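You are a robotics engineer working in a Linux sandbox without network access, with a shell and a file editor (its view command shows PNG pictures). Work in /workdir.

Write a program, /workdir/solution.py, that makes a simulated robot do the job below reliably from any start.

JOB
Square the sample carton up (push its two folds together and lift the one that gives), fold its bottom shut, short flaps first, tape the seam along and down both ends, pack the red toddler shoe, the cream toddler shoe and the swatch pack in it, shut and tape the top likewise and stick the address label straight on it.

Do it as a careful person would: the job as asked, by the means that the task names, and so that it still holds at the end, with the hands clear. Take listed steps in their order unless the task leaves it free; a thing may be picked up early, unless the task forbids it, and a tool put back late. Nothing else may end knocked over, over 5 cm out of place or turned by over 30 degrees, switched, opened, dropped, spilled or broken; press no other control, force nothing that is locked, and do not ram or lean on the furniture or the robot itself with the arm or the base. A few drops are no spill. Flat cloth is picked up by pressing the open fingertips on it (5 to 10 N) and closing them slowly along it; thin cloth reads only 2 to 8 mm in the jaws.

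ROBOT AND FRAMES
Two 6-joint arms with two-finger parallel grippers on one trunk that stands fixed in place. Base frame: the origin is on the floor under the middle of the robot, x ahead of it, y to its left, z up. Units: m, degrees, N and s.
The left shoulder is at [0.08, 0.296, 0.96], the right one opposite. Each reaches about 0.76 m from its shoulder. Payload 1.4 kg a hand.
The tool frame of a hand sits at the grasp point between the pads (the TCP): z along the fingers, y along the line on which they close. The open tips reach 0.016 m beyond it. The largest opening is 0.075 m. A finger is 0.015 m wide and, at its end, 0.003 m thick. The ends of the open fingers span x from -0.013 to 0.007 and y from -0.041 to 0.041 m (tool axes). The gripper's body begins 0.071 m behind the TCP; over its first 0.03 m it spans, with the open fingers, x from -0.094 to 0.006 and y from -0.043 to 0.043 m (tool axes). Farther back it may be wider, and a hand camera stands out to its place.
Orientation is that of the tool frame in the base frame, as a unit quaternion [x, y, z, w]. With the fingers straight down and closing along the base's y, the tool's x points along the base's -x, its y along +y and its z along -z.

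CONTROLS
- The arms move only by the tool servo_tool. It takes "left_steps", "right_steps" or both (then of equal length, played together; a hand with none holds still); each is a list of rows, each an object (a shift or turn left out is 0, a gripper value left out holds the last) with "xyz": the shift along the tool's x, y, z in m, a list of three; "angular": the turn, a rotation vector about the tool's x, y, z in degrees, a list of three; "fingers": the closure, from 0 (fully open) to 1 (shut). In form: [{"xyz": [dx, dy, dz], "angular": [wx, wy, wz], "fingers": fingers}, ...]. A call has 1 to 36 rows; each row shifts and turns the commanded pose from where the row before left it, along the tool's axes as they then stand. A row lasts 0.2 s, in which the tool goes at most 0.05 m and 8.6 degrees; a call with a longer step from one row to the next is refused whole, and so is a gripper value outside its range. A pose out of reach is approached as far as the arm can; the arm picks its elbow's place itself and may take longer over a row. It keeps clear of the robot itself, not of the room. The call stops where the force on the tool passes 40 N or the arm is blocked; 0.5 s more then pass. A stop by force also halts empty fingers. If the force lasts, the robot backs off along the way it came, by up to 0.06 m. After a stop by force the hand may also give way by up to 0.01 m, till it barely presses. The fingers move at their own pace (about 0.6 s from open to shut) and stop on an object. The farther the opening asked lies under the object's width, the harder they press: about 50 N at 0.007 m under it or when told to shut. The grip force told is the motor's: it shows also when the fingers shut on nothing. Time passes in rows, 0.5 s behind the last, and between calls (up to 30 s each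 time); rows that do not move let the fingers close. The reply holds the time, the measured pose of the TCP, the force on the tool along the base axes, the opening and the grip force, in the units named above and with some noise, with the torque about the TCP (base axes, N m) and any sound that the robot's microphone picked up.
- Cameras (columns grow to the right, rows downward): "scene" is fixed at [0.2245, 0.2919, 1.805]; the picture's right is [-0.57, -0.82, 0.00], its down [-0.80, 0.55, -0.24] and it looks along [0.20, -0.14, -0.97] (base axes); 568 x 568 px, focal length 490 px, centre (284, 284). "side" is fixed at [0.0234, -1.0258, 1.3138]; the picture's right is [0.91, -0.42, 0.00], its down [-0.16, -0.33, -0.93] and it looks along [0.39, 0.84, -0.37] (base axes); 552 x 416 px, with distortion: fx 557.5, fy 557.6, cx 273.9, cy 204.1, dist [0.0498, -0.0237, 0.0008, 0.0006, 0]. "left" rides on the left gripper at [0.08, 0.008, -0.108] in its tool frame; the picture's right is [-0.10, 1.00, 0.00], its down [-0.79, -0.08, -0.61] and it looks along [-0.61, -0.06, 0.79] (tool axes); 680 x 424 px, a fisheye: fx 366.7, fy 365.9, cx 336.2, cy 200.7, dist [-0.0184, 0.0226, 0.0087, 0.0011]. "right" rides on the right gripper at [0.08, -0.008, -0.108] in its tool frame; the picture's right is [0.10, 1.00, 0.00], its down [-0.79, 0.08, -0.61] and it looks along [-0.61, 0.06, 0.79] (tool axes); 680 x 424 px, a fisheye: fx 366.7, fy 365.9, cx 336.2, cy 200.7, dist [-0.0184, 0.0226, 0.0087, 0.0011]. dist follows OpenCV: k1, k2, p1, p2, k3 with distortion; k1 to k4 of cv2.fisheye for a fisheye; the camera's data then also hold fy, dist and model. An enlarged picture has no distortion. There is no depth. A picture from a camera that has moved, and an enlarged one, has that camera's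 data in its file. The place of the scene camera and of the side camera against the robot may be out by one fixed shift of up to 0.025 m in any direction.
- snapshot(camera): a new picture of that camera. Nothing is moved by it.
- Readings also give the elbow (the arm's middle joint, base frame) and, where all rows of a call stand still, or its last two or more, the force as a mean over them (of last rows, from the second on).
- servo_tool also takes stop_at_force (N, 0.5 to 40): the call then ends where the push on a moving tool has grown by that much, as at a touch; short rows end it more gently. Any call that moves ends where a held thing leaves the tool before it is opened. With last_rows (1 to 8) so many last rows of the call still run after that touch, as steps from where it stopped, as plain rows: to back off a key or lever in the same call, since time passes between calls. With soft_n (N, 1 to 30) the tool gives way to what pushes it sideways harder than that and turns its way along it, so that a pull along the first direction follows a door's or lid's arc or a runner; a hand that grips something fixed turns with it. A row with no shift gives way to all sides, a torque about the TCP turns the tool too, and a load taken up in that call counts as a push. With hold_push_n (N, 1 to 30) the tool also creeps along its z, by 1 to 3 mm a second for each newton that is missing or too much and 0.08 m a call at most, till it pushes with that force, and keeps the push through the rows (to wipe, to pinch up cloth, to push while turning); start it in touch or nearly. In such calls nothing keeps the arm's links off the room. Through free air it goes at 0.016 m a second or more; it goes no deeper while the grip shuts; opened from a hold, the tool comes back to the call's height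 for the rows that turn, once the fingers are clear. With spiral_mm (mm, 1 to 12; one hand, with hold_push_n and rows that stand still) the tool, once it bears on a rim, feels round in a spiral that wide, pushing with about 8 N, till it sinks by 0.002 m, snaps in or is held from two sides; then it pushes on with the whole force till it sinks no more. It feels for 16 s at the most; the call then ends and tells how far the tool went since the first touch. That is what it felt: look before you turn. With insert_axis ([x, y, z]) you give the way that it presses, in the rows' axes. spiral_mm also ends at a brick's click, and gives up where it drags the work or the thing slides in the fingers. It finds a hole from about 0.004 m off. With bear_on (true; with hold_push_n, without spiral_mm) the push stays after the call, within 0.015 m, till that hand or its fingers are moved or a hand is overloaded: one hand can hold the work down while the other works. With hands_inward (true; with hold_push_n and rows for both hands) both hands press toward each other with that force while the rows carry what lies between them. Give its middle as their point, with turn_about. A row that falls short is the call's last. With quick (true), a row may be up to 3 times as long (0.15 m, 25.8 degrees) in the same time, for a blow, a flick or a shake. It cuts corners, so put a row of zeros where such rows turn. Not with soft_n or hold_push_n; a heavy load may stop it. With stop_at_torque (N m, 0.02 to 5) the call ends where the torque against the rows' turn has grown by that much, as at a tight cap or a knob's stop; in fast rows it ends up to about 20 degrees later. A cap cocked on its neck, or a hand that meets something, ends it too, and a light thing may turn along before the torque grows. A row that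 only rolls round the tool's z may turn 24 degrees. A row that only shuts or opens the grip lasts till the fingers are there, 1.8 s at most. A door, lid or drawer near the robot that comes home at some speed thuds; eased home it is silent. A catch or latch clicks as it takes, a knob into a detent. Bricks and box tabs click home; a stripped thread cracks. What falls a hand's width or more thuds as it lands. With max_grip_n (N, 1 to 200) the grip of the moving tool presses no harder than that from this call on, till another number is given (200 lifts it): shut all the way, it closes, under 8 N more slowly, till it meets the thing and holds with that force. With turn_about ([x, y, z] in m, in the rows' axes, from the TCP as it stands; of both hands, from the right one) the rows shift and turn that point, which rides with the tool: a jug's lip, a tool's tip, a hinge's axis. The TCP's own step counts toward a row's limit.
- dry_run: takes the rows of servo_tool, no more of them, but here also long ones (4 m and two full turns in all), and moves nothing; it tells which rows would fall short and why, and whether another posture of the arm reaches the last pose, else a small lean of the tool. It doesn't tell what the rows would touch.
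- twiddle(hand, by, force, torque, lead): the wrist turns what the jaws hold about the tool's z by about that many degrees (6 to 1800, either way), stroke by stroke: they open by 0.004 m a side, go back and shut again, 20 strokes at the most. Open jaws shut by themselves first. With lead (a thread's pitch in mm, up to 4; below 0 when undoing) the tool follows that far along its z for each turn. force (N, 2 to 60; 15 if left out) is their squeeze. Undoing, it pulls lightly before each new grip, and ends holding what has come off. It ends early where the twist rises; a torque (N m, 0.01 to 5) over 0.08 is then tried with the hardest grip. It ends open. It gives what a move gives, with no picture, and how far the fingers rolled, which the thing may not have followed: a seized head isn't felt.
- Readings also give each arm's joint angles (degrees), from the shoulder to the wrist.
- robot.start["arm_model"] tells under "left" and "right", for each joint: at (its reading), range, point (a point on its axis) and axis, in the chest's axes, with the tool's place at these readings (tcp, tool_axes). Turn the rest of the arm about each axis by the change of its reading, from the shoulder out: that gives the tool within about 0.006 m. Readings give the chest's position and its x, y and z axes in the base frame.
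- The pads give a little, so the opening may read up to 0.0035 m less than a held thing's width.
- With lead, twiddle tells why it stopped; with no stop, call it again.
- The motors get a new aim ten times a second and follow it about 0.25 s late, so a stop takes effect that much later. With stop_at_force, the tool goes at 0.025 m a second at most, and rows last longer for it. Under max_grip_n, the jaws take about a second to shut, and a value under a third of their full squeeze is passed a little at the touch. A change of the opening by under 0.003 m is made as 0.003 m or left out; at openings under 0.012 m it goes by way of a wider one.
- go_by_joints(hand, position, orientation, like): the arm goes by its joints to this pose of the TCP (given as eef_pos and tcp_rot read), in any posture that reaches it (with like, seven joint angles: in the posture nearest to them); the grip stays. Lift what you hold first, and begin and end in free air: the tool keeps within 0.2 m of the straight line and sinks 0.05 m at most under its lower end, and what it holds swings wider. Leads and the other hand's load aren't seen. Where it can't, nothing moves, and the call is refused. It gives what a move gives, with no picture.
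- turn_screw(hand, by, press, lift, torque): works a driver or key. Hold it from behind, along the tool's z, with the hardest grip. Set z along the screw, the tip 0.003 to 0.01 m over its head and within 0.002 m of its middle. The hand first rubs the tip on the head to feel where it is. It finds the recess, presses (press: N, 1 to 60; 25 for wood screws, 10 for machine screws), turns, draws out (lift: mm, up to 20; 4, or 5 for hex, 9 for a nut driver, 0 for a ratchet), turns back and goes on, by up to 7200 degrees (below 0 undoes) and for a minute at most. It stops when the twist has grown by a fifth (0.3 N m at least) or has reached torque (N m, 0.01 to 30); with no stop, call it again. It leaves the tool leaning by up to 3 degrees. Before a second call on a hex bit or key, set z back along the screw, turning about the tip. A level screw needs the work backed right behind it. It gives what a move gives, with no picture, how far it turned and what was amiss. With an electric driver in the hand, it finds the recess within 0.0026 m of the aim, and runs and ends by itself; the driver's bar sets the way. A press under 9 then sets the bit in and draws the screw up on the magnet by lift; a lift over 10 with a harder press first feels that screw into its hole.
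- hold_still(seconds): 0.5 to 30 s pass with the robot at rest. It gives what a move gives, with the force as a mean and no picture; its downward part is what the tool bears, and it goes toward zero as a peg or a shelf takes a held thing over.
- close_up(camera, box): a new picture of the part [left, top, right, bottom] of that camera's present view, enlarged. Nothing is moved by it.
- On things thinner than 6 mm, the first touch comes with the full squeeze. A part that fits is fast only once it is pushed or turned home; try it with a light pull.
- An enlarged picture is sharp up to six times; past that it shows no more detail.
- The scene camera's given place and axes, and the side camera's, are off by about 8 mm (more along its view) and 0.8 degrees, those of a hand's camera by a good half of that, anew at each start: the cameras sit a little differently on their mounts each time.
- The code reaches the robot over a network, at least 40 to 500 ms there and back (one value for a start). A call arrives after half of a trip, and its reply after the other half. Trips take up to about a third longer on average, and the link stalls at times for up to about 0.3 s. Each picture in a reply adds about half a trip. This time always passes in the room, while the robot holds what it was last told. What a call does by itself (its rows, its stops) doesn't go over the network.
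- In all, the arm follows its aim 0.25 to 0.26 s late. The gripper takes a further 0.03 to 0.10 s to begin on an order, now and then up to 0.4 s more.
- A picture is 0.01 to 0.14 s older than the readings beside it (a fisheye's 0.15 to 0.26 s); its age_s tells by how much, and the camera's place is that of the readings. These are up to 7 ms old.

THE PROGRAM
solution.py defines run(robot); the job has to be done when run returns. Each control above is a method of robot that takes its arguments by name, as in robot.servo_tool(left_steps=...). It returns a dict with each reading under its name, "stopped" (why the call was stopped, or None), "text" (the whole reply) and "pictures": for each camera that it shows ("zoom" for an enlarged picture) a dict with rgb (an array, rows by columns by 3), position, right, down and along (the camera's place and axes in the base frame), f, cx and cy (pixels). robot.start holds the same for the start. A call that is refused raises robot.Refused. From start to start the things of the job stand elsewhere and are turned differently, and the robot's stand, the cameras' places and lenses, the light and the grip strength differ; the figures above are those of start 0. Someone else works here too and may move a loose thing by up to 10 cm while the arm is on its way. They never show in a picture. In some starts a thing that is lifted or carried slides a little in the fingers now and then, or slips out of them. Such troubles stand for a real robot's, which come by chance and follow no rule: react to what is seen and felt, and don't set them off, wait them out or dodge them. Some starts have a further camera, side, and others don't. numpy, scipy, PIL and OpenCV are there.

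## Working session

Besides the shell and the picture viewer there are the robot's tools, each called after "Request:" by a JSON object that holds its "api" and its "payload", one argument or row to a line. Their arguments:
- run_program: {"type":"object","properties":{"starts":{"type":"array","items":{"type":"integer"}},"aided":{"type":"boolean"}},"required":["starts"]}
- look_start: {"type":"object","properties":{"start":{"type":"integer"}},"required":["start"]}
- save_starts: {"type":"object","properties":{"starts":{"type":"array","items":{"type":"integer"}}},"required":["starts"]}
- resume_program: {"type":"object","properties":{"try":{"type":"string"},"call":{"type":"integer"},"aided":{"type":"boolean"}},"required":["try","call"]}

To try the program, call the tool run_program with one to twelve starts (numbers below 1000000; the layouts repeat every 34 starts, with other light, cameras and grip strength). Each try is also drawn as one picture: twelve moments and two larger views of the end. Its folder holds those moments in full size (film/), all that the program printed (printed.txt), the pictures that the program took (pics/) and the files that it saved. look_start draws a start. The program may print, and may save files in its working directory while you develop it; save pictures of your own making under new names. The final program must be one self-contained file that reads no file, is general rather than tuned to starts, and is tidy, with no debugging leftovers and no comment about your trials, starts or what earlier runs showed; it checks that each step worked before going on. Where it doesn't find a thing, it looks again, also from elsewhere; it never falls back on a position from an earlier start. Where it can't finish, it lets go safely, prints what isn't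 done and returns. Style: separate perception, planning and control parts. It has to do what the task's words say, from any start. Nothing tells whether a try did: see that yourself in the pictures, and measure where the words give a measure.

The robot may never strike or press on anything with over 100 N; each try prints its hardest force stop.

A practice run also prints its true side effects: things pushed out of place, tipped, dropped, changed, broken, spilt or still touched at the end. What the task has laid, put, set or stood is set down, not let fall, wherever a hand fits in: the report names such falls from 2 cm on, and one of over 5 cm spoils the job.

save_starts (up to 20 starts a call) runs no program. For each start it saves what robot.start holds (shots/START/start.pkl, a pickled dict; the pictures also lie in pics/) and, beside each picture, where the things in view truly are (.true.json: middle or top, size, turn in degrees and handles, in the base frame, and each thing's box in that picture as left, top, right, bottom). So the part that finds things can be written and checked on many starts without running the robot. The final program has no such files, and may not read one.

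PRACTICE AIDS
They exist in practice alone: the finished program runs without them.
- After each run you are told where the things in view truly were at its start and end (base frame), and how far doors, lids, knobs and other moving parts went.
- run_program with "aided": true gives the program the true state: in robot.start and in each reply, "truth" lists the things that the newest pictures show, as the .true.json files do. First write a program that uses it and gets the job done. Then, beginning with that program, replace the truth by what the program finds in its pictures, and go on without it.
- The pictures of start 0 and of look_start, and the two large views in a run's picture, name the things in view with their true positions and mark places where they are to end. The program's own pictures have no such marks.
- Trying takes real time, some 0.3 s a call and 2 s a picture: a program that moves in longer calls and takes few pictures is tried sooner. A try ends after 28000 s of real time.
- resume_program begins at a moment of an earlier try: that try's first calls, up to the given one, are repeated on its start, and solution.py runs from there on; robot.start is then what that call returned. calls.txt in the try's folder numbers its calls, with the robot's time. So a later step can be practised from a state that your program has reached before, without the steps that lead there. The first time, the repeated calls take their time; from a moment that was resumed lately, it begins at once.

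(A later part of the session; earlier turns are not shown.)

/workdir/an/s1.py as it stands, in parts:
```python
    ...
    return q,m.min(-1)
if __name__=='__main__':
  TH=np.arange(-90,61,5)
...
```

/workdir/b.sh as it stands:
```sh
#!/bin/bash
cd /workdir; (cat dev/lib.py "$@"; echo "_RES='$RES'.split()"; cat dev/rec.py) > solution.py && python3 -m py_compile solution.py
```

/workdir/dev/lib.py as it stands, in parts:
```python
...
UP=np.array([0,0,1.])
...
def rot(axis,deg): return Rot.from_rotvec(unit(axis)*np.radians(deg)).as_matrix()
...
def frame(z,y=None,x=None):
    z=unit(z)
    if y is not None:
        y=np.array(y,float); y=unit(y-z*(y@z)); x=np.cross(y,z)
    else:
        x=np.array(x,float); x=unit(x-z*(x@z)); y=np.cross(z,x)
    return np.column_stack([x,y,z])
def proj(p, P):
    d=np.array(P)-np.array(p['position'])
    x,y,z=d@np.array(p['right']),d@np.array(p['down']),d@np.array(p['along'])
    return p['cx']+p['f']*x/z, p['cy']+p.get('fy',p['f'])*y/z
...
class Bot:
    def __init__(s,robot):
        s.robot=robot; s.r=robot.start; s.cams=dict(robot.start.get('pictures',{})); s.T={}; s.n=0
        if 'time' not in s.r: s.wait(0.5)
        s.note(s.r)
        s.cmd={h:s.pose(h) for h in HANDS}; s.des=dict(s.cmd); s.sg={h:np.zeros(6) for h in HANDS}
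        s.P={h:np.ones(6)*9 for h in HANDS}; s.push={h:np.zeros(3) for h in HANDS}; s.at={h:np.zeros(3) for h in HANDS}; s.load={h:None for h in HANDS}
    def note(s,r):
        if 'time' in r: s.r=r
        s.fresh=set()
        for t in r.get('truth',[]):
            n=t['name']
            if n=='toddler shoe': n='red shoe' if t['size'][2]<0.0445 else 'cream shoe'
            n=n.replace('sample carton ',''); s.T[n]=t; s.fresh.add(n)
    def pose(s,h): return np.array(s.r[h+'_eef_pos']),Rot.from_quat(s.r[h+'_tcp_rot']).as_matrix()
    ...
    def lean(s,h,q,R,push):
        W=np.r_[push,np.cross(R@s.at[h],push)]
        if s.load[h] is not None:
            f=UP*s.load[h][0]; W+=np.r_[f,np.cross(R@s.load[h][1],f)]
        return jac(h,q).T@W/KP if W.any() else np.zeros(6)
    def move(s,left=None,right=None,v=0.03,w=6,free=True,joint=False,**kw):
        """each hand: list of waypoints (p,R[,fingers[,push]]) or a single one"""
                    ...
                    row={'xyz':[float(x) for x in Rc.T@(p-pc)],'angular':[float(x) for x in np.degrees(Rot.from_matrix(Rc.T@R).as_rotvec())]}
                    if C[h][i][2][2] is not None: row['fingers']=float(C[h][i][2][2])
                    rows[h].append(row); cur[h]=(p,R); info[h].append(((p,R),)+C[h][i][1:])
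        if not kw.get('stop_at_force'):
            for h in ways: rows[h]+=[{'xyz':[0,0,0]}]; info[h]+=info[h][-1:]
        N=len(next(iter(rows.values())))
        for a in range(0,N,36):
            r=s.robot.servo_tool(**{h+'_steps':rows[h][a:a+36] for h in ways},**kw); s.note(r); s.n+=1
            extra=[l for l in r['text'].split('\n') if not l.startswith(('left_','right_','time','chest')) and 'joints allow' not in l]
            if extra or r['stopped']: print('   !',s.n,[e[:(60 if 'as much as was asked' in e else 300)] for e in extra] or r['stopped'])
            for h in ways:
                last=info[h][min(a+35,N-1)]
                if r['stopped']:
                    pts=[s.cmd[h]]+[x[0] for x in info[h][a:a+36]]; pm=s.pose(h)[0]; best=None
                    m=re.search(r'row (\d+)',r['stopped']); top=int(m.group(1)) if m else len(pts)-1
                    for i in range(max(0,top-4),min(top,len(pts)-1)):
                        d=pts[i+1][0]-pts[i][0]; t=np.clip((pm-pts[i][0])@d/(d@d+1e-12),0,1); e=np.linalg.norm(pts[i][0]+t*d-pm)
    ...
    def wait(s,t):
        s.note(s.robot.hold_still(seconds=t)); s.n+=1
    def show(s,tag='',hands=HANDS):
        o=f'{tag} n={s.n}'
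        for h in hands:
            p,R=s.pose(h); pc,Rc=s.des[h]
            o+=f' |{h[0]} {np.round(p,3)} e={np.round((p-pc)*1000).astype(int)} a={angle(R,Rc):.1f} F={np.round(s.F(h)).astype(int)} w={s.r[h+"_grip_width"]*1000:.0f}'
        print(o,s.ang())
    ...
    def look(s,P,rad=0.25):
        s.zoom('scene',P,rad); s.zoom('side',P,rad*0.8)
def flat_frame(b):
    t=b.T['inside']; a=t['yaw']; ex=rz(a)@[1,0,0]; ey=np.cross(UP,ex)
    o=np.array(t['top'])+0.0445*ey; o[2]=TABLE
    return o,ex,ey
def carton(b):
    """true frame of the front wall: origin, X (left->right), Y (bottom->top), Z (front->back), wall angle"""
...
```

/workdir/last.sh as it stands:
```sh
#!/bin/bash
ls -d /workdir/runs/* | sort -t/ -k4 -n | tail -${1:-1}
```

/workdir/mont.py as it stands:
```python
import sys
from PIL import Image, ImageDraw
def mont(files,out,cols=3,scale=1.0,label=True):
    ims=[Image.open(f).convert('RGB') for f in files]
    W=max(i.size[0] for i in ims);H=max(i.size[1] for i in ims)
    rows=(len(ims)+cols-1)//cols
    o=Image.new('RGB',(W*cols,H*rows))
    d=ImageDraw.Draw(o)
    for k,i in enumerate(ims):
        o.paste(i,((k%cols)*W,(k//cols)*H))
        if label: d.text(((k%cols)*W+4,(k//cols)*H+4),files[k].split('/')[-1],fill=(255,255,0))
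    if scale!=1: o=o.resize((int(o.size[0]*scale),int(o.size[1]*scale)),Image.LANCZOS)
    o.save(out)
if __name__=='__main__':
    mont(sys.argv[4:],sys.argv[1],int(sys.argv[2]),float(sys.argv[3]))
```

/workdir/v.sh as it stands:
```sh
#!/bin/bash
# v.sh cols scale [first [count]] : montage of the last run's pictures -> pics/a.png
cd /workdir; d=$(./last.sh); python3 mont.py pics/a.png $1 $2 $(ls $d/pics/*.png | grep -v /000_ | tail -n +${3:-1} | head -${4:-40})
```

```bash
cd /workdir && ls runs/014_start5/pics | grep png | tr '\n' ' '; cat runs/014_start5/calls.txt | tail -3; sed -n '/live/,$p' runs/014_start5/printed.txt | head -14 | cut -c1-170;  ./v.sh 4 0.55 1 8
```

```text
021_zoom.png 026_zoom.png 030_zoom.png 035_zoom.png 039_zoom.png 044_zoom.png 047_zoom.png 053_zoom.png 39 65.9 s servo_tool
40 67.6 s hold_still
41 67.7 s close_up
==== live from call 16
near 0 n=17 |l [0.431 0.005 1.018] e=[ 3  0 23] a=3.0 F=[-5  0 -5] w=22 W2 B[? 0 0 0] T[? ? 0 0]
      roller [ 0.469 -0.008  0.821] dc=[-2. -1. -1.] dh=[-4.  0. -1.] tilt 92 vs 92 yaw -38.0 tq [-0.01 -0.15  0.01] []
press n=19 |l [0.429 0.006 0.959] e=[ 1  0 -6] a=4.1 F=[-1  2 10] w=22 W2 B[0 0 0 0] T[? ? ? 0]
      roller [0.45  0.009 0.759] dc=[-1. -2.  3.] dh=[-4. -0.  3.] tilt 89 vs 88 yaw 133.0 tq [ 0.22 -0.33  0.06] []
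roll n=21 |l [ 0.465 -0.004  0.961] e=[-2  0 -4] a=5.3 F=[-4  0 10] w=22 W2 B[0 0 0 0] T[? ? ? 0]
      roller [ 0.481 -0.     0.76 ] dc=[-3. -3.  3.] dh=[-6. -2.  3.] tilt 89 vs 89 yaw 154.0 tq [ 0.02 -0.15  0.04] []
span n=22 |l [ 0.479 -0.007  0.985] e=[ 2 -1  0] a=0.4 F=[-4 -1 -5] w=22 W2 B[? 0 0 0] T[? ? 0 0]
      roller [ 0.512 -0.011  0.786] dc=[-3. -2. -1.] dh=[-5. -3. -2.] tilt 89 vs 90 yaw 22.0 tq [ 0.08 -0.05  0.05] []
near 30 n=24 |l [0.337 0.025 0.962] e=[ 2 -2 10] a=2.3 F=[ 3  1 -6] w=22 W2 B[0 0 0 0] T[? ? 0 0]
      roller [ 0.461 -0.009  0.807] dc=[-2. -0.  1.] dh=[-4. -0.  0.] tilt 92 vs 92 yaw -17.0 tq [-0.01  0.18 -0.05] []
press n=26 |l [0.337 0.026 0.918] e=[ 2  0 -4] a=3.1 F=[-1  0  6] w=22 W2 B[0 0 0 0] T[? ? ? 0]
      roller [0.456 0.006 0.757] dc=[ 0. -2.  4.] dh=[-4. -0.  2.] tilt 90 vs 89 yaw -11.0 tq [-0.21 -0.88  0.06] []
roll n=28 |l [0.373 0.017 0.92 ] e=[-1 -1 -2] a=3.1 F=[-3  1  6] w=22 W2 B[0 0 0 0] T[? ? ? 0]
```

View /workdir/pics/a.png

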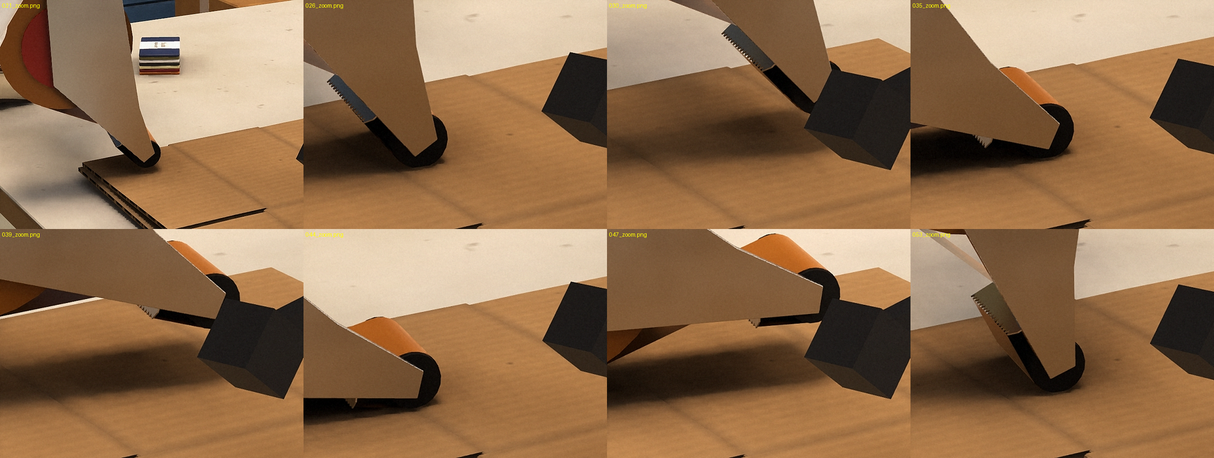

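```bash
cd /workdir && cat > dev/e7a.py <<'EOF'
END=np.array([0,0,0.016])
def tip(p,R,g=1,f=None): return (np.array(p)-R@END,R,g,f)
def square(b,over=150):
    o,ex,ey=flat_frame(b)
    R0=rot(ex,10)@frame(-UP,y=-ex); lean=lambda a: rot(ey,a)@R0
    b.at['left']=b.at['right']=END
    pl=o-ex*(0.12+0.012); pr=o+ex*(0.29+0.018)
    b.move(left=tip(pl+UP*0.14,R0),right=tip(pr+UP*0.14,R0))
    b.move(left=tip(pl+UP*0.015,R0),right=tip(pr+UP*0.015,R0),v=0.02); b.show()
    b.move(left=tip(pl,R0,1,-UP*3),right=tip(pr,R0,1,-UP*3),v=0.005,free=False)
    o=o+ex*0.02; pl=o-ex*0.123; pr=o+ex*0.296
    b.move(left=[tip(pl,R0,1,ex*2-UP*2),tip(pl,lean(-24),1,ex*6-UP*2)],right=[tip(pr+ex*.005,R0,1,-UP*2),tip(pr,R0,1,-ex*6-UP*2)],v=0.005,free=False); b.show()
    b.move(right=tip(pr+UP*0.02,R0,1,-ex*6+UP*2),v=0.005,free=False); b.show()
    for f in (12,16,20,24,28,32):
        if b.T['left wall']['now']>4: break
        b.move(left=(None,None,1,ex*f-UP*3),right=(None,None,1,-ex*f+UP*2),free=False); b.show(f)
    def way(a,f,r,lr,ll,pre=0):
        c,s=math.cos(math.radians(a)),math.sin(math.radians(a)); sh=ex*0.12*(1-max(c,0))
        u=ex*c+UP*s; n=ex*s-UP*c
        p=o+sh+ex*0.126+u*0.17-UP*0.004 if r is None else o+sh+ex*0.119+UP*.004+u*r+n*0.006
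        return tip(pl+sh,lean(-ll),1,ex*f-UP*2),tip(p,lean(lr),1,-ex*f-u*pre)
    for st in ([(14,14,None,0,24),(25,10,None,0,24),(40,6,None,0,24),(55,4,None,10,24)],[(70,3,None,25,27),(80,2,0.16,35,32),(90,2,0.14,35,38)],[(100,2,0.14,35,42),(115,2,0.14,35,45,1.5)]):
        w=[way(*x) for x in st]; b.move(left=[x[0] for x in w],right=[x[1] for x in w],v=0.012,free=False); b.show(st[-1][0])
    b.look(o+ex*0.12+UP*.08,0.27)
    b.move(left=[tip(pl+ex*.07+UP*.03,lean(-45),1,UP*0),tip(pl-ex*.04+UP*.13,lean(-30))],v=.02,free=False); b.show('left out')
    for a in (130,over):
        b.move(right=[way(x,0.5,0.14,20,0,1)[1] for x in (a-8,a)],v=.012,free=False); b.show(a)
    b.look(o+ex*0.12+UP*.08,0.27)
    b.move(right=[way(x,0,0.15,20,0,0)[1] for x in (135,120,105,90,75,60)],v=.015,free=False); b.show('rel'); b.wait(2); b.show('w')
EOF
cat > dev/e7.py <<'EOF'
def run(robot):
    b=Bot(robot); square(b); print(carton(b))
EOF
./b.sh dev/e7a.py dev/e7.py
```

```text
(no output)
```

Request:
{"api": "run_program", "payload": {
  "starts": [5],
  "aided": true
}}

```text
start 5: the program ran to its end; ended at 41 s after 21 calls; force stops 1, the hardest at 48 N; side effects: none; picture: runs/015_start5/film.png
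truly, at the start (base frame, m): sample carton middle [0.483, -0.041, 0.742], turned -91.0 degrees; toddler shoe middle [0.395, 0.424, 0.762], turned 2.0 degrees; sample carton inside top [0.439, -0.04, 0.828], turned -91.0 degrees; toddler shoe middle [0.384, 0.321, 0.763], turned 11.0 degrees; swatch pack middle [0.578, 0.352, 0.752], turned 60.0 degrees; address label middle [0.439, -0.43, 0.815], turned -91.0 degrees; label feeder middle [0.465, -0.43, 0.777], turned -91.0 degrees; red tape gun middle [0.502, 0.148, 0.769], turned 9.0 degrees; sample carton left bottom flap middle [0.394, -0.003, 0.749], turned to 0.0 degrees (shut 90.0, open 0.0); sample carton right bottom flap middle [0.388, -0.243, 0.745], turned to -0.0 degrees (shut 90.0, open 0.0); sample carton back bottom flap middle [0.385, -0.208, 0.752], turned to 0.0 degrees (shut 90.0, open 0.0); sample carton front bottom flap middle [0.389, -0.038, 0.742], turned to 0.0 degrees (shut 90.0, open 0.0); sample carton left wall middle [0.484, -0.006, 0.749], turned to 2.0 degrees (shut 90.0, open 0.0); sample carton right wall middle [0.478, -0.246, 0.745], turned to 2.0 degrees (shut 90.0, open 0.0); sample carton back wall middle [0.479, -0.211, 0.752], turned to 178.0 degrees (shut 90.0, open 0.0); sample carton left top flap middle [0.574, -0.008, 0.749], turned to 0.0 degrees (shut 90.0, open 0.0)
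truly, at the end (base frame, m): sample carton middle [0.5, -0.053, 0.742], turned -93.0 degrees; toddler shoe middle [0.395, 0.424, 0.762], turned 2.0 degrees; sample carton inside top [0.456, -0.05, 0.828], turned -93.0 degrees; toddler shoe middle [0.384, 0.321, 0.763], turned 11.0 degrees; swatch pack middle [0.578, 0.352, 0.752], turned 60.0 degrees; address label middle [0.439, -0.43, 0.815], turned -91.0 degrees; label feeder middle [0.465, -0.43, 0.777], turned -91.0 degrees; sample carton right wall middle [0.488, -0.256, 0.764], turned to 14.8 degrees (shut 90.0, open 0.0); red tape gun middle [0.502, 0.148, 0.769], turned 9.0 degrees; sample carton back wall middle [0.491, -0.217, 0.789], turned to 165.2 degrees (shut 90.0, open 0.0); sample carton right top flap middle [0.578, -0.261, 0.763], turned to -0.1 degrees (shut 90.0, open 0.0); sample carton right bottom flap middle [0.398, -0.25, 0.763], turned to -0.2 degrees (shut 90.0, open 0.0); sample carton back top flap middle [0.584, -0.223, 0.789], turned to 0.0 degrees (shut 90.0, open 0.0); sample carton back bottom flap middle [0.397, -0.212, 0.789], turned to 0.1 degrees (shut 90.0, open 0.0); sample carton left wall middle [0.502, -0.015, 0.767], turned to 14.8 degrees (shut 90.0, open 0.0); sample carton left bottom flap middle [0.413, -0.01, 0.767], turned to 0.0 degrees (shut 90.0, open 0.0)
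truly, parts that move: sample carton left bottom flap turns from 90 (shut) to 0 (open) degrees: 0 at the start, 0 to 0 on the way, 0 at the end; sample carton right bottom flap turns from 90 (shut) to 0 (open) degrees: -0 at the start, -0.2 to -0 on the way, -0.2 at the end; sample carton back bottom flap turns from 90 (shut) to 0 (open) degrees: 0 at the start, 0 to 0.1 on the way, 0.1 at the end; sample carton front bottom flap turns from 90 (shut) to 0 (open) degrees: 0 at the start, 0 to 0.3 on the way, 0.3 at the end; sample carton left wall turns from 90 (shut) to 0 (open) degrees: 2 at the start, 2 to 69.4 on the way, 14.8 at the end; sample carton right wall turns from 90 (shut) to 0 (open) degrees: 2 at the start, 2 to 69.4 on the way, 14.8 at the end; sample carton back wall turns from 90 (shut) to 0 (open) degrees: 178 at the start, 110.6 to 178 on the way, 165.2 at the end; sample carton left top flap turns from 90 (shut) to 0 (open) degrees: 0 at the start, 0 to 0 on the way, -0 at the end
16 -2] a=3.1 F=[-1 -4 -3] w=0 W2 B[0 0 0 0] T[0 ? ? ?]
12 n=6 |l [0.481 0.072 0.756] e=[-2  3  2] a=0.9 F=[ 1 10  0] w=0 |r [ 0.477 -0.34   0.777] e=[ 2 17  1] a=3.6 F=[ 0 -9 -2] w=0 W2 B[0 0 0 0] T[0 ? ? ?]
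16 n=7 |l [0.481 0.07  0.757] e=[-2  1  3] a=0.9 F=[ 2 14  3] w=0 |r [ 0.477 -0.338  0.777] e=[ 2 18  1] a=3.7 F=[  0 -13  -2] w=0 W2 B[0 0 0 0] T[0 ? ? ?]
20 n=8 |l [0.48  0.069 0.757] e=[-2  0  3] a=1.0 F=[ 3 18  3] w=0 |r [ 0.476 -0.337  0.778] e=[ 1 20  2] a=3.9 F=[  0 -16  -2] w=0 W2 B[0 0 0 0] T[0 ? ? ?]
24 n=9 |l [0.481 0.067 0.758] e=[-1 -2  4] a=1.3 F=[ 2 21  0] w=0 |r [ 0.475 -0.335  0.782] e=[ 0 22  6] a=4.5 F=[  0 -20   1] w=0 W11 B[0 0 0 0] T[0 ? ? ?]
55 n=10 |l [0.485 0.047 0.756] e=[ 3 29  2] a=4.7 F=[-4 12  6] w=0 |r [ 0.476 -0.343  0.889] e=[ 0 -5 -2] a=1.3 F=[ 0 -4 -2] w=0 W6 B[0 0 0 0] T[0 ? ? ?]
90 n=11 |l [0.488 0.035 0.755] e=[ 7 83  2] a=16.3 F=[-3 24 21] w=0 |r [ 0.488 -0.35   0.897] e=[ 12 -36   0] a=8.2 F=[ 0 -9  4] w=0 W6 B[0 0 0 0] T[0 ? ? ?]
   ! 12 ['stops so far: 1, the hardest at 48 N', 'stopped in row 6 (left hand): the force on the tool passed its limit at 48 N (the readings are from after the stop); the commanded pose is now the measured one']
115 n=12 |l [ 0.495 -0.007  0.754] e=[0 0 0] a=9.0 F=[ 0 -2  2] w=0 |r [ 0.482 -0.309  0.885] e=[0 0 0] a=5.1 F=[-2 -1 -1] w=0 W69 B[0 -0 0 0] T[0 ? ? 0]
   ! 15 ['stops so far: 1, the hardest at 48 N']
left out n=15 |l [0.494 0.147 0.915] e=[11 37 32] a=15.3 F=[-2  0 -1] w=0 |r [ 0.482 -0.312  0.884] e=[ 0 -3 -1] a=5.7 F=[-1  0  0] w=0 W15 B[0 -0 ? 0] T[? -0 ? 0]
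   ! 16 ['stops so far: 1, the hardest at 48 N']
130 n=16 |l [0.493 0.148 0.915] e=[10 38 32] a=15.3 F=[-1  0 -2] w=0 |r [ 0.49  -0.24   0.846] e=[ 13 -20 -24] a=7.3 F=[0 0 0] w=0 W15 B[0 -0 ? 0] T[? -0 ? 0]
   ! 17 ['stops so far: 1, the hardest at 48 N']
150 n=17 |l [0.493 0.148 0.915] e=[10 38 32] a=15.3 F=[ 0  0 -2] w=0 |r [ 0.492 -0.213  0.806] e=[ 14 -26 -28] a=7.6 F=[0 0 2] w=0 W15 B[? -0 0 0] T[? -0 0 0]
   ! 20 ['stops so far: 1, the hardest at 48 N']
rel n=20 |l [0.493 0.148 0.915] e=[10 38 32] a=15.3 F=[-1 -1 -2] w=0 |r [ 0.488 -0.341  0.876] e=[ 12 -16 -10] a=7.2 F=[-1  0  1] w=0 W15 B[0 -0 ? 0] T[? -0 ? 0]
w n=21 |l [0.493 0.148 0.915] e=[10 38 32] a=15.3 F=[ 1  0 -2] w=0 |r [ 0.488 -0.342  0.875] e=[ 12 -16 -11] a=7.3 F=[1 0 2] w=0 W15 B[0 -0 ? 0] T[? -0 ? 0]
(array([ 0.5002, -0.0532,  0.7417]), array([-0.0584, -0.9983,  0.0026]), array([ 0.9983, -0.0584, -0.0009]), array([0.0011, 0.0025, 1.    ]), 14.8)
```

```bash
cd /workdir && head -4 runs/015_start5/printed.txt; cat runs/010_start5/printed.txt | cut -c1-175
```

```text
 n=2 |l [0.484 0.091 0.769] e=[ 1  0 -1] a=0.6 F=[ 0 -1  1] w=0 |r [ 0.468 -0.353  0.772] e=[-7 -4  1] a=1.5 F=[0 2 2] w=0 W2 B[0 0 0 ?] T[0 ? 0 ?]
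 n=4 |l [0.481 0.074 0.756] e=[-2  5  2] a=1.2 F=[2 5 4] w=0 |r [ 0.476 -0.342  0.755] e=[ 1 15 -1] a=3.0 F=[ 0 -4  5] w=0 W2 B[0 0 ? 0] T[0 ? ? 0]
 n=5 |l [0.481 0.073 0.756] e=[-2  5  2] a=1.1 F=[2 5 4] w=0 |r [ 0.475 -0.341  0.774] e=[ 0 16 -2] a=3.1 F=[-1 -4 -3] w=0 W2 B[0 0 0 0] T[0 ? ? ?]
12 n=6 |l [0.481 0.072 0.756] e=[-2  3  2] a=0.9 F=[ 1 10  0] w=0 |r [ 0.477 -0.34   0.777] e=[ 2 17  1] a=3.6 F=[ 0 -9 -2] w=0 W2 B[0 0 0 0] T[0 ? ? ?]
[ 0.1658 -0.4501 -0.8775]
 n=1 |l [0.484 0.095 0.902] e=[-2  1  2] a=0.4 F=[-5  3 -1] w=0 |r [ 0.481 -0.344  0.902] e=[3 4 1] a=0.9 F=[-4 -1  0] w=0 W2 B[0 0 ? 0] T[0 ? ? 0]
 n=2 |l [0.491 0.093 0.769] e=[ 5 -1 -1] a=0.6 F=[ 0 -1  1] w=0 |r [ 0.47  -0.353  0.771] e=[-8 -4  1] a=1.5 F=[0 2 4] w=0 W2 B[0 0 0 ?] T[0 ? 0 ?]
 n=3 |l [0.485 0.095 0.756] e=[-1  1  2] a=0.5 F=[ 0 -1  5] w=0 |r [ 0.479 -0.349  0.754] e=[0 0 0] a=0.6 F=[-1  1 11] w=0 W2 B[0 0 0 ?] T[0 ? ? 0]
 n=4 |l [0.486 0.073 0.757] e=[ 1 -5  3] a=1.0 F=[1 4 4] w=0 |r [ 0.479 -0.343  0.754] e=[ 1 -3  0] a=0.6 F=[ 1 -6  4] w=0 W2 B[0 0 ? 0] T[0 ? ? 0]
 n=5 |l [0.486 0.072 0.757] e=[ 1 -6  3] a=1.2 F=[1 3 3] w=0 |r [ 0.481 -0.343  0.773] e=[ 3 -2 -1] a=0.8 F=[ 1 -6 -2] w=0 W2 B[0 0 ? 0] T[0 ? ? 0]
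10 n=6 |l [0.486 0.071 0.757] e=[ 0 -7  3] a=1.3 F=[1 6 2] w=0 |r [ 0.48  -0.342  0.774] e=[ 1 -1 -1] a=0.5 F=[ 0 -9 -3] w=0 W2 B[0 0 ? 0] T[0 ? ? 0]
13 n=7 |l [0.486 0.07  0.757] e=[ 0 -8  3] a=1.3 F=[ 1 10  4] w=0 |r [ 0.48  -0.341  0.776] e=[2 0 2] a=0.4 F=[  0 -12  -1] w=0 W2 B[0 0 ? 0] T[0 ? ? 0]
16 n=8 |l [0.485 0.07  0.758] e=[ 0 -9  4] a=1.5 F=[ 1 13  2] w=0 |r [ 0.48  -0.34   0.776] e=[2 1 2] a=0.4 F=[  1 -15  -2] w=0 W2 B[0 0 ? 0] T[0 ? ? 0]
19 n=9 |l [0.485 0.068 0.758] e=[ -1 -10   4] a=1.7 F=[ 2 14  0] w=0 |r [ 0.481 -0.339  0.777] e=[2 2 3] a=0.5 F=[  2 -17  -1] w=0 W2 B[0 0 ? 0] T[0 ? ? 0]
22 n=10 |l [0.485 0.068 0.758] e=[ -1 -11   4] a=1.7 F=[ 0 19  0] w=0 |r [ 0.481 -0.337  0.778] e=[3 4 4] a=0.5 F=[  0 -19   0] w=0 W10 B[0 0 ? 0] T[0 ? ? 0]
12 n=11 |l [0.486 0.071 0.757] e=[ 0 -7  3] a=1.3 F=[1 8 0] w=0 |r [ 0.481 -0.34   0.782] e=[ 2 -3 -3] a=0.6 F=[  0 -11  -2] w=0 W11 B[0 0 ? 0] T[0 ? ? 0]
20 n=12 |l [0.486 0.072 0.757] e=[ 0 -6  3] a=1.3 F=[-1  6  2] w=0 |r [ 0.479 -0.337  0.805] e=[ 1 -7 -3] a=0.9 F=[ 0 -9 -1] w=0 W11 B[0 0 ? 0] T[0 ? ? 0]
30 n=13 |l [0.486 0.073 0.756] e=[ 1 -6  2] a=1.4 F=[-1  5  4] w=0 |r [ 0.48  -0.332  0.835] e=[  2 -14   0] a=2.0 F=[-1 -9  0] w=0 W11 B[0 0 ? 0] T[0 ? ? 0]
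45 n=14 |l [0.49  0.08  0.756] e=[4 2 2] a=1.7 F=[-1  5  4] w=0 |r [ 0.482 -0.314  0.872] e=[  2 -25   1] a=4.7 F=[ 1 -9  0] w=0 W11 B[0 0 0 ?] T[0 ? ? 0]
60 n=15 |l [0.491 0.082 0.756] e=[6 3 2] a=1.8 F=[2 2 2] w=0 |r [ 0.481 -0.256  0.898] e=[ 1 -3  1] a=1.5 F=[-1 -3 -1] w=0 W60 B[0 0 0 0] T[0 ? ? 0]
```

```bash
cd /workdir && python3 - <<'EOF'
s=open('dev/e7a.py').read()
s=s.replace("""    b.move(right=tip(pr+UP*0.02,R0,1,-ex*6+UP*2),v=0.005,free=False); b.show()
    for f in (12,16,20,24,28,32):""","""    at=lambda h: b.pose(h)[0]+b.pose(h)[1]@END
    pl=pl+ex*((at('left')-pl)@ex); d=ex*((at('right')-pr)@ex); pr=pr+d; o=o+d
    b.move(left=tip(pl,lean(-24),1,ex*10-UP*2),right=tip(pr,R0,1,-ex*10),free=False)
    b.move(right=tip(pr+UP*0.02,R0,1,-ex*10+UP*2),v=0.005,free=False); b.show()
    for f in (18,22,26,30):""")
s=s.replace("[(14,14,None,0,24),(25,10,None,0,24),(40,6,None,0,24),(55,4,None,10,24)],","[(14,f,None,0,24)],[(20,17,None,0,24)],[(30,12,None,0,24)],[(42,7,None,0,24),(55,4,None,10,24)],")
open('dev/e7a.py','w').write(s)
s=open('dev/lib.py').read()
s=s.replace("'time','chest'))","'time','chest','stops so'))")
open('dev/lib.py','w').write(s)
EOF
./b.sh dev/e7a.py dev/e7.py
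```

```text
(no output)
```

Request:
{"api": "run_program", "payload": {
  "starts": [5],
  "aided": true
}}

```text
start 5: the program ran to its end; ended at 43 s after 23 calls; force stops 1, the hardest at 40 N; side effects: none; picture: runs/016_start5/film.png
truly, at the start (base frame, m): sample carton middle [0.483, -0.041, 0.742], turned -91.0 degrees; toddler shoe middle [0.395, 0.424, 0.762], turned 2.0 degrees; sample carton inside top [0.439, -0.04, 0.828], turned -91.0 degrees; toddler shoe middle [0.384, 0.321, 0.763], turned 11.0 degrees; swatch pack middle [0.578, 0.352, 0.752], turned 60.0 degrees; address label middle [0.439, -0.43, 0.815], turned -91.0 degrees; label feeder middle [0.465, -0.43, 0.777], turned -91.0 degrees; red tape gun middle [0.502, 0.148, 0.769], turned 9.0 degrees; sample carton left bottom flap middle [0.394, -0.003, 0.749], turned to 0.0 degrees (shut 90.0, open 0.0); sample carton right bottom flap middle [0.388, -0.243, 0.745], turned to -0.0 degrees (shut 90.0, open 0.0); sample carton back bottom flap middle [0.385, -0.208, 0.752], turned to 0.0 degrees (shut 90.0, open 0.0); sample carton front bottom flap middle [0.389, -0.038, 0.742], turned to 0.0 degrees (shut 90.0, open 0.0); sample carton left wall middle [0.484, -0.006, 0.749], turned to 2.0 degrees (shut 90.0, open 0.0); sample carton right wall middle [0.478, -0.246, 0.745], turned to 2.0 degrees (shut 90.0, open 0.0); sample carton back wall middle [0.479, -0.211, 0.752], turned to 178.0 degrees (shut 90.0, open 0.0); sample carton left top flap middle [0.574, -0.008, 0.749], turned to 0.0 degrees (shut 90.0, open 0.0)
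truly, at the end (base frame, m): sample carton middle [0.495, 0.029, 0.774], turned -90.0 degrees; toddler shoe middle [0.395, 0.424, 0.762], turned 2.0 degrees; sample carton inside top [0.451, 0.006, 0.857], turned -90.0 degrees; toddler shoe middle [0.384, 0.321, 0.763], turned 11.0 degrees; swatch pack middle [0.578, 0.352, 0.752], turned 60.0 degrees; address label middle [0.439, -0.43, 0.815], turned -91.0 degrees; sample carton left wall middle [0.495, 0.059, 0.811], turned to 16.7 degrees (shut 90.0, open 0.0); red tape gun middle [0.502, 0.149, 0.769], turned 9.0 degrees; sample carton left bottom flap middle [0.405, 0.059, 0.811], turned to 0.1 degrees (shut 90.0, open 0.0); sample carton left top flap middle [0.585, 0.06, 0.811], turned to 0.2 degrees (shut 90.0, open 0.0); label feeder middle [0.465, -0.43, 0.777], turned -91.0 degrees; sample carton front bottom flap middle [0.401, 0.028, 0.774], turned to 0.8 degrees (shut 90.0, open 0.0); sample carton front top flap middle [0.589, 0.03, 0.774], turned to 0.2 degrees (shut 90.0, open 0.0); sample carton right wall middle [0.496, -0.172, 0.744], turned to 16.7 degrees (shut 90.0, open 0.0); sample carton back wall middle [0.496, -0.142, 0.781], turned to 163.3 degrees (shut 90.0, open 0.0); sample carton right bottom flap middle [0.406, -0.172, 0.744], turned to 0.7 degrees (shut 90.0, open 0.0)
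truly, parts that move: sample carton left bottom flap turns from 90 (shut) to 0 (open) degrees: 0 at the start, 0 to 0.1 on the way, 0.1 at the end; sample carton right bottom flap turns from 90 (shut) to 0 (open) degrees: -0 at the start, -0 to 0.7 on the way, 0.7 at the end; sample carton back bottom flap turns from 90 (shut) to 0 (open) degrees: 0 at the start, 0 to 0.2 on the way, 0.2 at the end; sample carton front bottom flap turns from 90 (shut) to 0 (open) degrees: 0 at the start, 0 to 0.8 on the way, 0.8 at the end; sample carton left wall turns from 90 (shut) to 0 (open) degrees: 2 at the start, 2 to 75.1 on the way, 16.7 at the end; sample carton right wall turns from 90 (shut) to 0 (open) degrees: 2 at the start, 2 to 75.1 on the way, 16.7 at the end; sample carton back wall turns from 90 (shut) to 0 (open) degrees: 178 at the start, 104.9 to 178 on the way, 163.3 at the end; sample carton left top flap turns from 90 (shut) to 0 (open) degrees: 0 at the start, 0 to 0.2 on the way, 0.2 at the end
 0] T[0 ? ? ?]
 n=6 |l [0.481 0.073 0.756] e=[-2 -1  2] a=1.2 F=[2 8 3] w=0 |r [ 0.479 -0.339  0.776] e=[3 2 0] a=1.3 F=[  0 -11  -2] w=0 W2 B[0 0 0 0] T[0 ? ? ?]
18 n=7 |l [0.48  0.071 0.757] e=[-2 -3  2] a=1.4 F=[ 0 16  4] w=0 |r [ 0.479 -0.336  0.778] e=[4 5 3] a=1.8 F=[  0 -18   0] w=0 W2 B[0 0 0 0] T[0 ? ? ?]
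22 n=8 |l [0.48  0.069 0.757] e=[-2 -5  3] a=1.6 F=[-1 20  3] w=0 |r [ 0.479 -0.333  0.781] e=[3 7 5] a=2.0 F=[  0 -20   0] w=0 W11 B[0 0 0 0] T[0 ? ? ?]
14 n=9 |l [0.481 0.067 0.757] e=[-2 -4  3] a=1.2 F=[-6 27  5] w=0 |r [ 0.479 -0.328  0.801] e=[ 4 11  8] a=2.2 F=[ -1 -22   4] w=0 W18 B[0 0 0 0] T[0 ? ? ?]
20 n=10 |l [0.482 0.068 0.757] e=[0 1 2] a=0.7 F=[-4 19  3] w=0 |r [ 0.479 -0.329  0.812] e=[4 9 2] a=2.1 F=[  0 -15   1] w=0 W22 B[0 0 0 0] T[0 ? ? ?]
30 n=11 |l [0.482 0.064 0.756] e=[0 6 2] a=0.6 F=[-4 16  3] w=0 |r [ 0.48  -0.323  0.84 ] e=[ 4 11  3] a=2.2 F=[ 1 -9  1] w=0 W32 B[0 0 0 0] T[0 ? ? ?]
55 n=12 |l [0.483 0.036 0.756] e=[ 1 13  1] a=2.1 F=[-4  9  5] w=0 |r [ 0.474 -0.318  0.888] e=[-2  4 -3] a=0.9 F=[ 0 -2 -2] w=0 W52 B[0 0 0 0] T[0 ? ? ?]
   ! 13 ['stopped in row 9 (left hand): the force on the tool passed its limit at 40 N (the readings are from after the stop); the commanded pose is now the measured one']
90 n=13 |l [0.495 0.001 0.755] e=[0 0 0] a=4.0 F=[0 0 2] w=0 |r [ 0.476 -0.309  0.904] e=[0 0 0] a=1.5 F=[-1  0  0] w=0 W63 B[0 0 0 0] T[0 ? ? 0]
115 n=14 |l [0.505 0.01  0.754] e=[24 52  2] a=8.2 F=[0 6 3] w=0 |r [ 0.48  -0.256  0.87 ] e=[  3 -17 -17] a=2.3 F=[ 4 -5  1] w=0 W75 B[0 0 0 0] T[0 ? 0 ?]
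left out n=17 |l [0.494 0.138 0.899] e=[11 22 16] a=4.4 F=[-1 -1 -2] w=0 |r [ 0.479 -0.248  0.87 ] e=[  2  -9 -16] a=1.7 F=[ 3 -1 -1] w=0 W17 B[0 1 ? 0] T[0 -0 ? 0]
130 n=18 |l [0.493 0.138 0.899] e=[10 22 15] a=4.3 F=[ 0  0 -2] w=0 |r [ 0.483 -0.213  0.862] e=[  5 -10  -8] a=2.0 F=[ 0 -1  2] w=0 W17 B[0 1 ? 0] T[0 -0 ? 0]
150 n=19 |l [0.493 0.138 0.899] e=[10 22 15] a=4.3 F=[ 1  0 -1] w=0 |r [ 0.487 -0.182  0.828] e=[  9 -11  -6] a=2.3 F=[ 1 -1  1] w=0 W17 B[0 1 ? 0] T[0 -0 ? 0]
rel n=22 |l [0.493 0.138 0.899] e=[10 22 15] a=4.3 F=[ 1  0 -1] w=0 |r [ 0.48  -0.319  0.881] e=[  4 -10  -5] a=2.4 F=[1 1 2] w=0 W17 B[0 1 1 ?] T[0 ? 0 ?]
w n=23 |l [0.493 0.138 0.899] e=[10 22 15] a=4.3 F=[ 0 -1 -1] w=0 |r [ 0.48  -0.319  0.881] e=[  4 -10  -5] a=2.5 F=[0 1 1] w=0 W17 B[0 1 1 ?] T[0 ? 0 ?]
(array([0.4953, 0.0291, 0.7738]), array([ 0.0049, -0.9642, -0.265 ]), array([1.    , 0.0048, 0.001 ]), array([ 0.0003, -0.265 ,  0.9643]), 16.7)
```

```bash
cd /workdir && python3 - <<'EOF'
s=open('dev/e7a.py').read()
s=s.replace("return tip(pl+sh,lean(-ll),1,ex*f-UP*2)","return tip(pl+sh+UP*(.01 if a>35 else 0),lean(-ll),1,ex*f)")
s=s.replace("sh=ex*0.12*(1-max(c,0))","sh=ex*0.12*np.clip((a-42)/48,0,1)")
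s=s.replace("[(42,7,None,0,24),(55,4,None,10,24)],","[(42,7,None,0,24)],[(55,4,None,10,24)],")
open('dev/e7a.py','w').write(s)
EOF
RES="runs/016_start5 11" ./b.sh dev/e7a.py dev/e7.py
```

```text
(no output)
```

Request:
{"api": "resume_program", "payload": {
  "try": "runs/016_start5",
  "call": 11,
  "aided": true
}}

```text
start 5: the program ran to its end; ended at 45 s after 13 calls; force stops 1, the hardest at 40 N; side effects: none; picture: runs/017_start5/film.png
truly, at the start (base frame, m): sample carton middle [0.483, -0.041, 0.742], turned -91.0 degrees; toddler shoe middle [0.395, 0.424, 0.762], turned 2.0 degrees; sample carton inside top [0.439, -0.04, 0.828], turned -91.0 degrees; toddler shoe middle [0.384, 0.321, 0.763], turned 11.0 degrees; swatch pack middle [0.578, 0.352, 0.752], turned 60.0 degrees; address label middle [0.439, -0.43, 0.815], turned -91.0 degrees; label feeder middle [0.465, -0.43, 0.777], turned -91.0 degrees; red tape gun middle [0.502, 0.148, 0.769], turned 9.0 degrees; sample carton left bottom flap middle [0.394, -0.003, 0.749], turned to 0.0 degrees (shut 90.0, open 0.0); sample carton right bottom flap middle [0.388, -0.243, 0.745], turned to -0.0 degrees (shut 90.0, open 0.0); sample carton back bottom flap middle [0.385, -0.208, 0.752], turned to 0.0 degrees (shut 90.0, open 0.0); sample carton front bottom flap middle [0.389, -0.038, 0.742], turned to 0.0 degrees (shut 90.0, open 0.0); sample carton left wall middle [0.484, -0.006, 0.749], turned to 2.0 degrees (shut 90.0, open 0.0); sample carton right wall middle [0.478, -0.246, 0.745], turned to 2.0 degrees (shut 90.0, open 0.0); sample carton back wall middle [0.479, -0.211, 0.752], turned to 178.0 degrees (shut 90.0, open 0.0); sample carton left top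 flap middle [0.574, -0.008, 0.749], turned to 0.0 degrees (shut 90.0, open 0.0)
truly, at the end (base frame, m): sample carton middle [0.49, 0.021, 0.742], turned -94.0 degrees; toddler shoe middle [0.395, 0.424, 0.762], turned 2.0 degrees; sample carton inside top [0.445, 0.024, 0.828], turned -94.0 degrees; toddler shoe middle [0.384, 0.321, 0.763], turned 11.0 degrees; swatch pack middle [0.578, 0.352, 0.752], turned 60.0 degrees; address label middle [0.439, -0.43, 0.815], turned -91.0 degrees; sample carton left wall middle [0.493, 0.067, 0.787], turned to 29.2 degrees (shut 90.0, open 0.0); sample carton left bottom flap middle [0.403, 0.073, 0.786], turned to 0.9 degrees (shut 90.0, open 0.0); red tape gun middle [0.504, 0.182, 0.769], turned 4.0 degrees; sample carton left top flap middle [0.583, 0.061, 0.787], turned to 0.0 degrees (shut 90.0, open 0.0); label feeder middle [0.465, -0.43, 0.777], turned -91.0 degrees; sample carton front bottom flap middle [0.396, 0.027, 0.742], turned to 0.5 degrees (shut 90.0, open 0.0); sample carton right wall middle [0.477, -0.174, 0.784], turned to 29.2 degrees (shut 90.0, open 0.0); sample carton front top flap middle [0.583, 0.015, 0.742], turned to 0.7 degrees (shut 90.0, open 0.0); sample carton right top flap middle [0.566, -0.18, 0.783], turned to -0.0 degrees (shut 90.0, open 0.0); sample carton right bottom flap middle [0.387, -0.168, 0.783], turned to -0.0 degrees (shut 90.0, open 0.0)
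truly, parts that move: sample carton left bottom flap turns from 90 (shut) to 0 (open) degrees: 0 at the start, 0 to 1.4 on the way, 0.9 at the end; sample carton right bottom flap turns from 90 (shut) to 0 (open) degrees: -0 at the start, -0 to -0 on the way, -0 at the end; sample carton back bottom flap turns from 90 (shut) to 0 (open) degrees: 0 at the start, 0 to 0.2 on the way, 0.2 at the end; sample carton front bottom flap turns from 90 (shut) to 0 (open) degrees: 0 at the start, 0 to 0.5 on the way, 0.5 at the end; sample carton left wall turns from 90 (shut) to 0 (open) degrees: 2 at the start, 2 to 93.7 on the way, 29.2 at the end; sample carton right wall turns from 90 (shut) to 0 (open) degrees: 2 at the start, 2 to 93.7 on the way, 29.2 at the end; sample carton back wall turns from 90 (shut) to 0 (open) degrees: 178 at the start, 86.3 to 178 on the way, 126.4 at the end; sample carton left top flap turns from 90 (shut) to 0 (open) degrees: 0 at the start, 0 to 0 on the way, 0 at the end
 4] w=0 |r [ 0.479 -0.336  0.778] e=[4 5 3] a=1.8 F=[  0 -18   0] w=0 W2 B[0 0 0 0] T[0 ? ? ?]
22 n=8 |l [0.48  0.069 0.757] e=[-2 -5  3] a=1.6 F=[-1 20  3] w=0 |r [ 0.479 -0.333  0.781] e=[3 7 5] a=2.0 F=[  0 -20   0] w=0 W11 B[0 0 0 0] T[0 ? ? ?]
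14 n=9 |l [0.481 0.067 0.757] e=[-2 -7  3] a=1.2 F=[-6 27  5] w=0 |r [ 0.479 -0.328  0.801] e=[4 8 8] a=2.2 F=[ -1 -22   4] w=0 W18 B[0 0 0 0] T[0 ? ? ?]
20 n=10 |l [0.482 0.068 0.757] e=[ 0 -6  2] a=0.7 F=[-4 19  3] w=0 |r [ 0.479 -0.329  0.812] e=[3 2 2] a=2.1 F=[  0 -15   1] w=0 W22 B[0 0 0 0] T[0 ? ? ?]
==== live from call 11
30 n=11 |l [0.482 0.064 0.756] e=[  0 -10   2] a=0.6 F=[-4 16  3] w=0 |r [ 0.48  -0.323  0.84 ] e=[ 4 -5  3] a=2.2 F=[ 1 -9  1] w=0 W32 B[0 0 0 0] T[0 ? ? ?]
42 n=12 |l [0.481 0.062 0.756] e=[ -2 -12  -8] a=2.0 F=[-3  8 -1] w=0 |r [ 0.481 -0.307  0.868] e=[  4 -10   3] a=2.4 F=[ 0 -6  2] w=0 W44 B[0 0 0 0] T[0 ? ? ?]
55 n=13 |l [0.481 0.034 0.756] e=[-1 -7 -9] a=4.5 F=[-4  7  4] w=0 |r [ 0.475 -0.317  0.89 ] e=[ -1 -13  -1] a=1.0 F=[ 0 -2 -1] w=0 W54 B[0 0 0 0] T[0 ? ? ?]
   ! 14 ['stopped in row 10 (left hand): the force on the tool passed its limit at 40 N (the readings are from after the stop); the commanded pose is now the measured one']
90 n=14 |l [ 0.495 -0.025  0.755] e=[0 0 0] a=4.9 F=[ 1 -2  0] w=0 |r [ 0.472 -0.319  0.896] e=[0 0 0] a=1.3 F=[-1  0 -1] w=0 W67 B[0 0 0 0] T[0 ? ? 0]
115 n=15 |l [ 0.501 -0.029  0.752] e=[20 12 -9] a=7.7 F=[1 5 4] w=0 |r [ 0.475 -0.275  0.863] e=[ -2 -36 -23] a=5.2 F=[ 4 -4  0] w=0 W94 B[0 0 0 0] T[0 ? 0 ?]
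left out n=18 |l [0.484 0.114 0.873] e=[  1  -2 -11] a=6.8 F=[ 0 -1 -2] w=0 |r [ 0.474 -0.27   0.863] e=[ -3 -31 -24] a=5.0 F=[ 3 -2  0] w=0 W53 B[0 0 ? 0] T[0 0 ? 0]
130 n=19 |l [0.484 0.115 0.872] e=[  0  -1 -11] a=6.9 F=[ 0  0 -2] w=0 |r [ 0.478 -0.241  0.854] e=[  1 -38 -16] a=5.0 F=[ 0 -2  2] w=0 W52 B[1 0 ? 0] T[0 0 ? 0]
150 n=20 |l [0.484 0.115 0.872] e=[  0  -1 -11] a=6.9 F=[-1  0 -1] w=0 |r [ 0.481 -0.212  0.817] e=[  2 -41 -17] a=5.4 F=[-1 -2  3] w=0 W54 B[1 0 ? 0] T[0 0 ? 0]
rel n=23 |l [0.484 0.115 0.872] e=[  0  -1 -11] a=6.9 F=[ 0  0 -2] w=0 |r [ 0.475 -0.324  0.878] e=[ -1 -30  -8] a=4.0 F=[-1  0  1] w=0 W29 B[1 0 0 ?] T[0 0 1 ?]
w n=24 |l [0.484 0.115 0.872] e=[  0  -1 -11] a=6.9 F=[ 0 -1 -2] w=0 |r [ 0.475 -0.324  0.878] e=[ -1 -30  -8] a=3.9 F=[0 0 1] w=0 W29 B[1 0 0 ?] T[0 0 1 ?]
(array([0.4896, 0.0207, 0.742 ]), array([-0.0666, -0.9978, -0.0015]), array([ 0.9978, -0.0666,  0.0012]), array([-0.0013, -0.0014,  1.    ]), 29.2)
```

```bash
cd /workdir && ./v.sh 2 1.0 1 2; ls runs/017_start5/film
```

```text
00_0s.png
01_5s.png
02_5s.png
03_11s.png
04_17s.png
05_24s.png
06_24s.png
07_29s.png
08_35s.png
09_42s.png
10_42s.png
11_45s.png
```

View /workdir/pics/a.png

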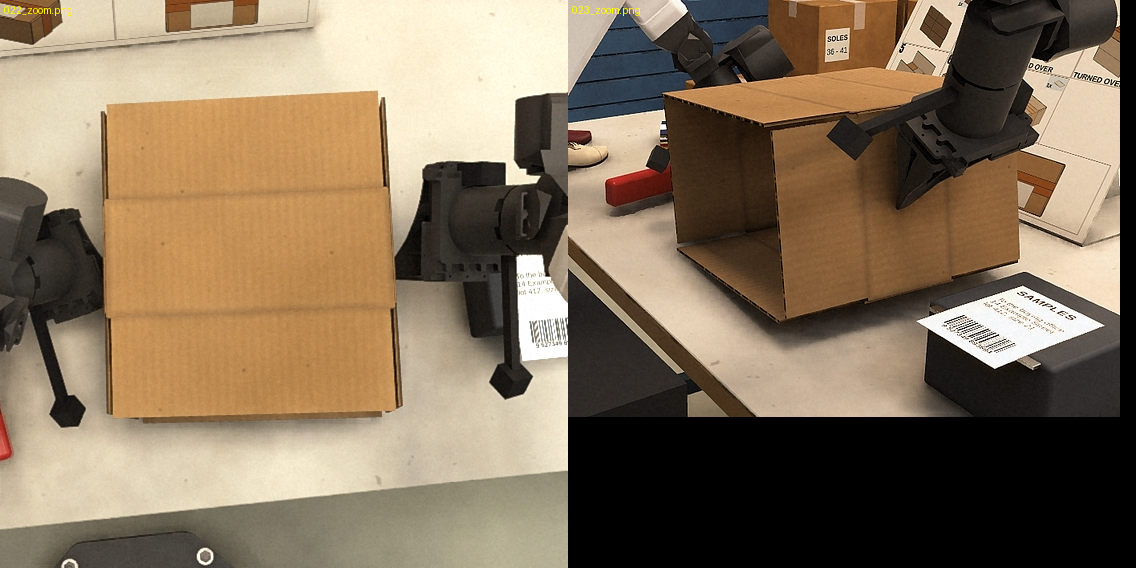

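```bash
cd /workdir && cat > an/lay.py <<'EOF'
import sys,glob,json,pickle; sys.path.insert(0,'dev')
from lib import *
import cv2
def truth(s):
    T={}
    for f in glob.glob(f'shots/{s}/pics/*.true.json'):
        d=json.load(open(f))
        for t in (d if isinstance(d,list) else d.get('things',d)):
            n=t['name']
            if n=='toddler shoe': n='red shoe' if t['size'][2]<0.0445 else 'cream shoe'
            T[n.replace('sample carton ','')]=t
    return T
def rect(p,z,x0,x1,y0,y1,res):
    X,Y=np.meshgrid(np.arange(x1,x0,-res),np.arange(y1,y0,-res),indexing='ij')
    u,v=proj(p,np.stack([X,Y,0*X+z],-1)); return cv2.remap(np.array(p['rgb'],np.uint8),u.astype('f4'),v.astype('f4'),cv2.INTER_LINEAR)
if __name__=='__main__':
  ims=[]
  for s in range(34):
    p=pickle.load(open(f'shots/{s}/start.pkl','rb'))['pictures']['scene']
    im=rect(p,0.74,0.1,0.95,-0.62,0.66,0.0045)[...,::-1].copy(); cv2.putText(im,str(s),(2,14),0,.5,(0,255,255),2)
    for x in (.3,.5,.7):
        for y in (-.3,0,.3): cv2.circle(im,(int((.66-y)/.0045),int((.95-x)/.0045)),1,(0,255,0),-1)
    ims.append(im)
  ims+=[ims[0]*0]*2
  cv2.imwrite('pics/a.png',np.vstack([np.hstack(ims[i:i+6]) for i in range(0,36,6)]))
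EOF
python3 an/lay.py
```

```text
(no output)
```

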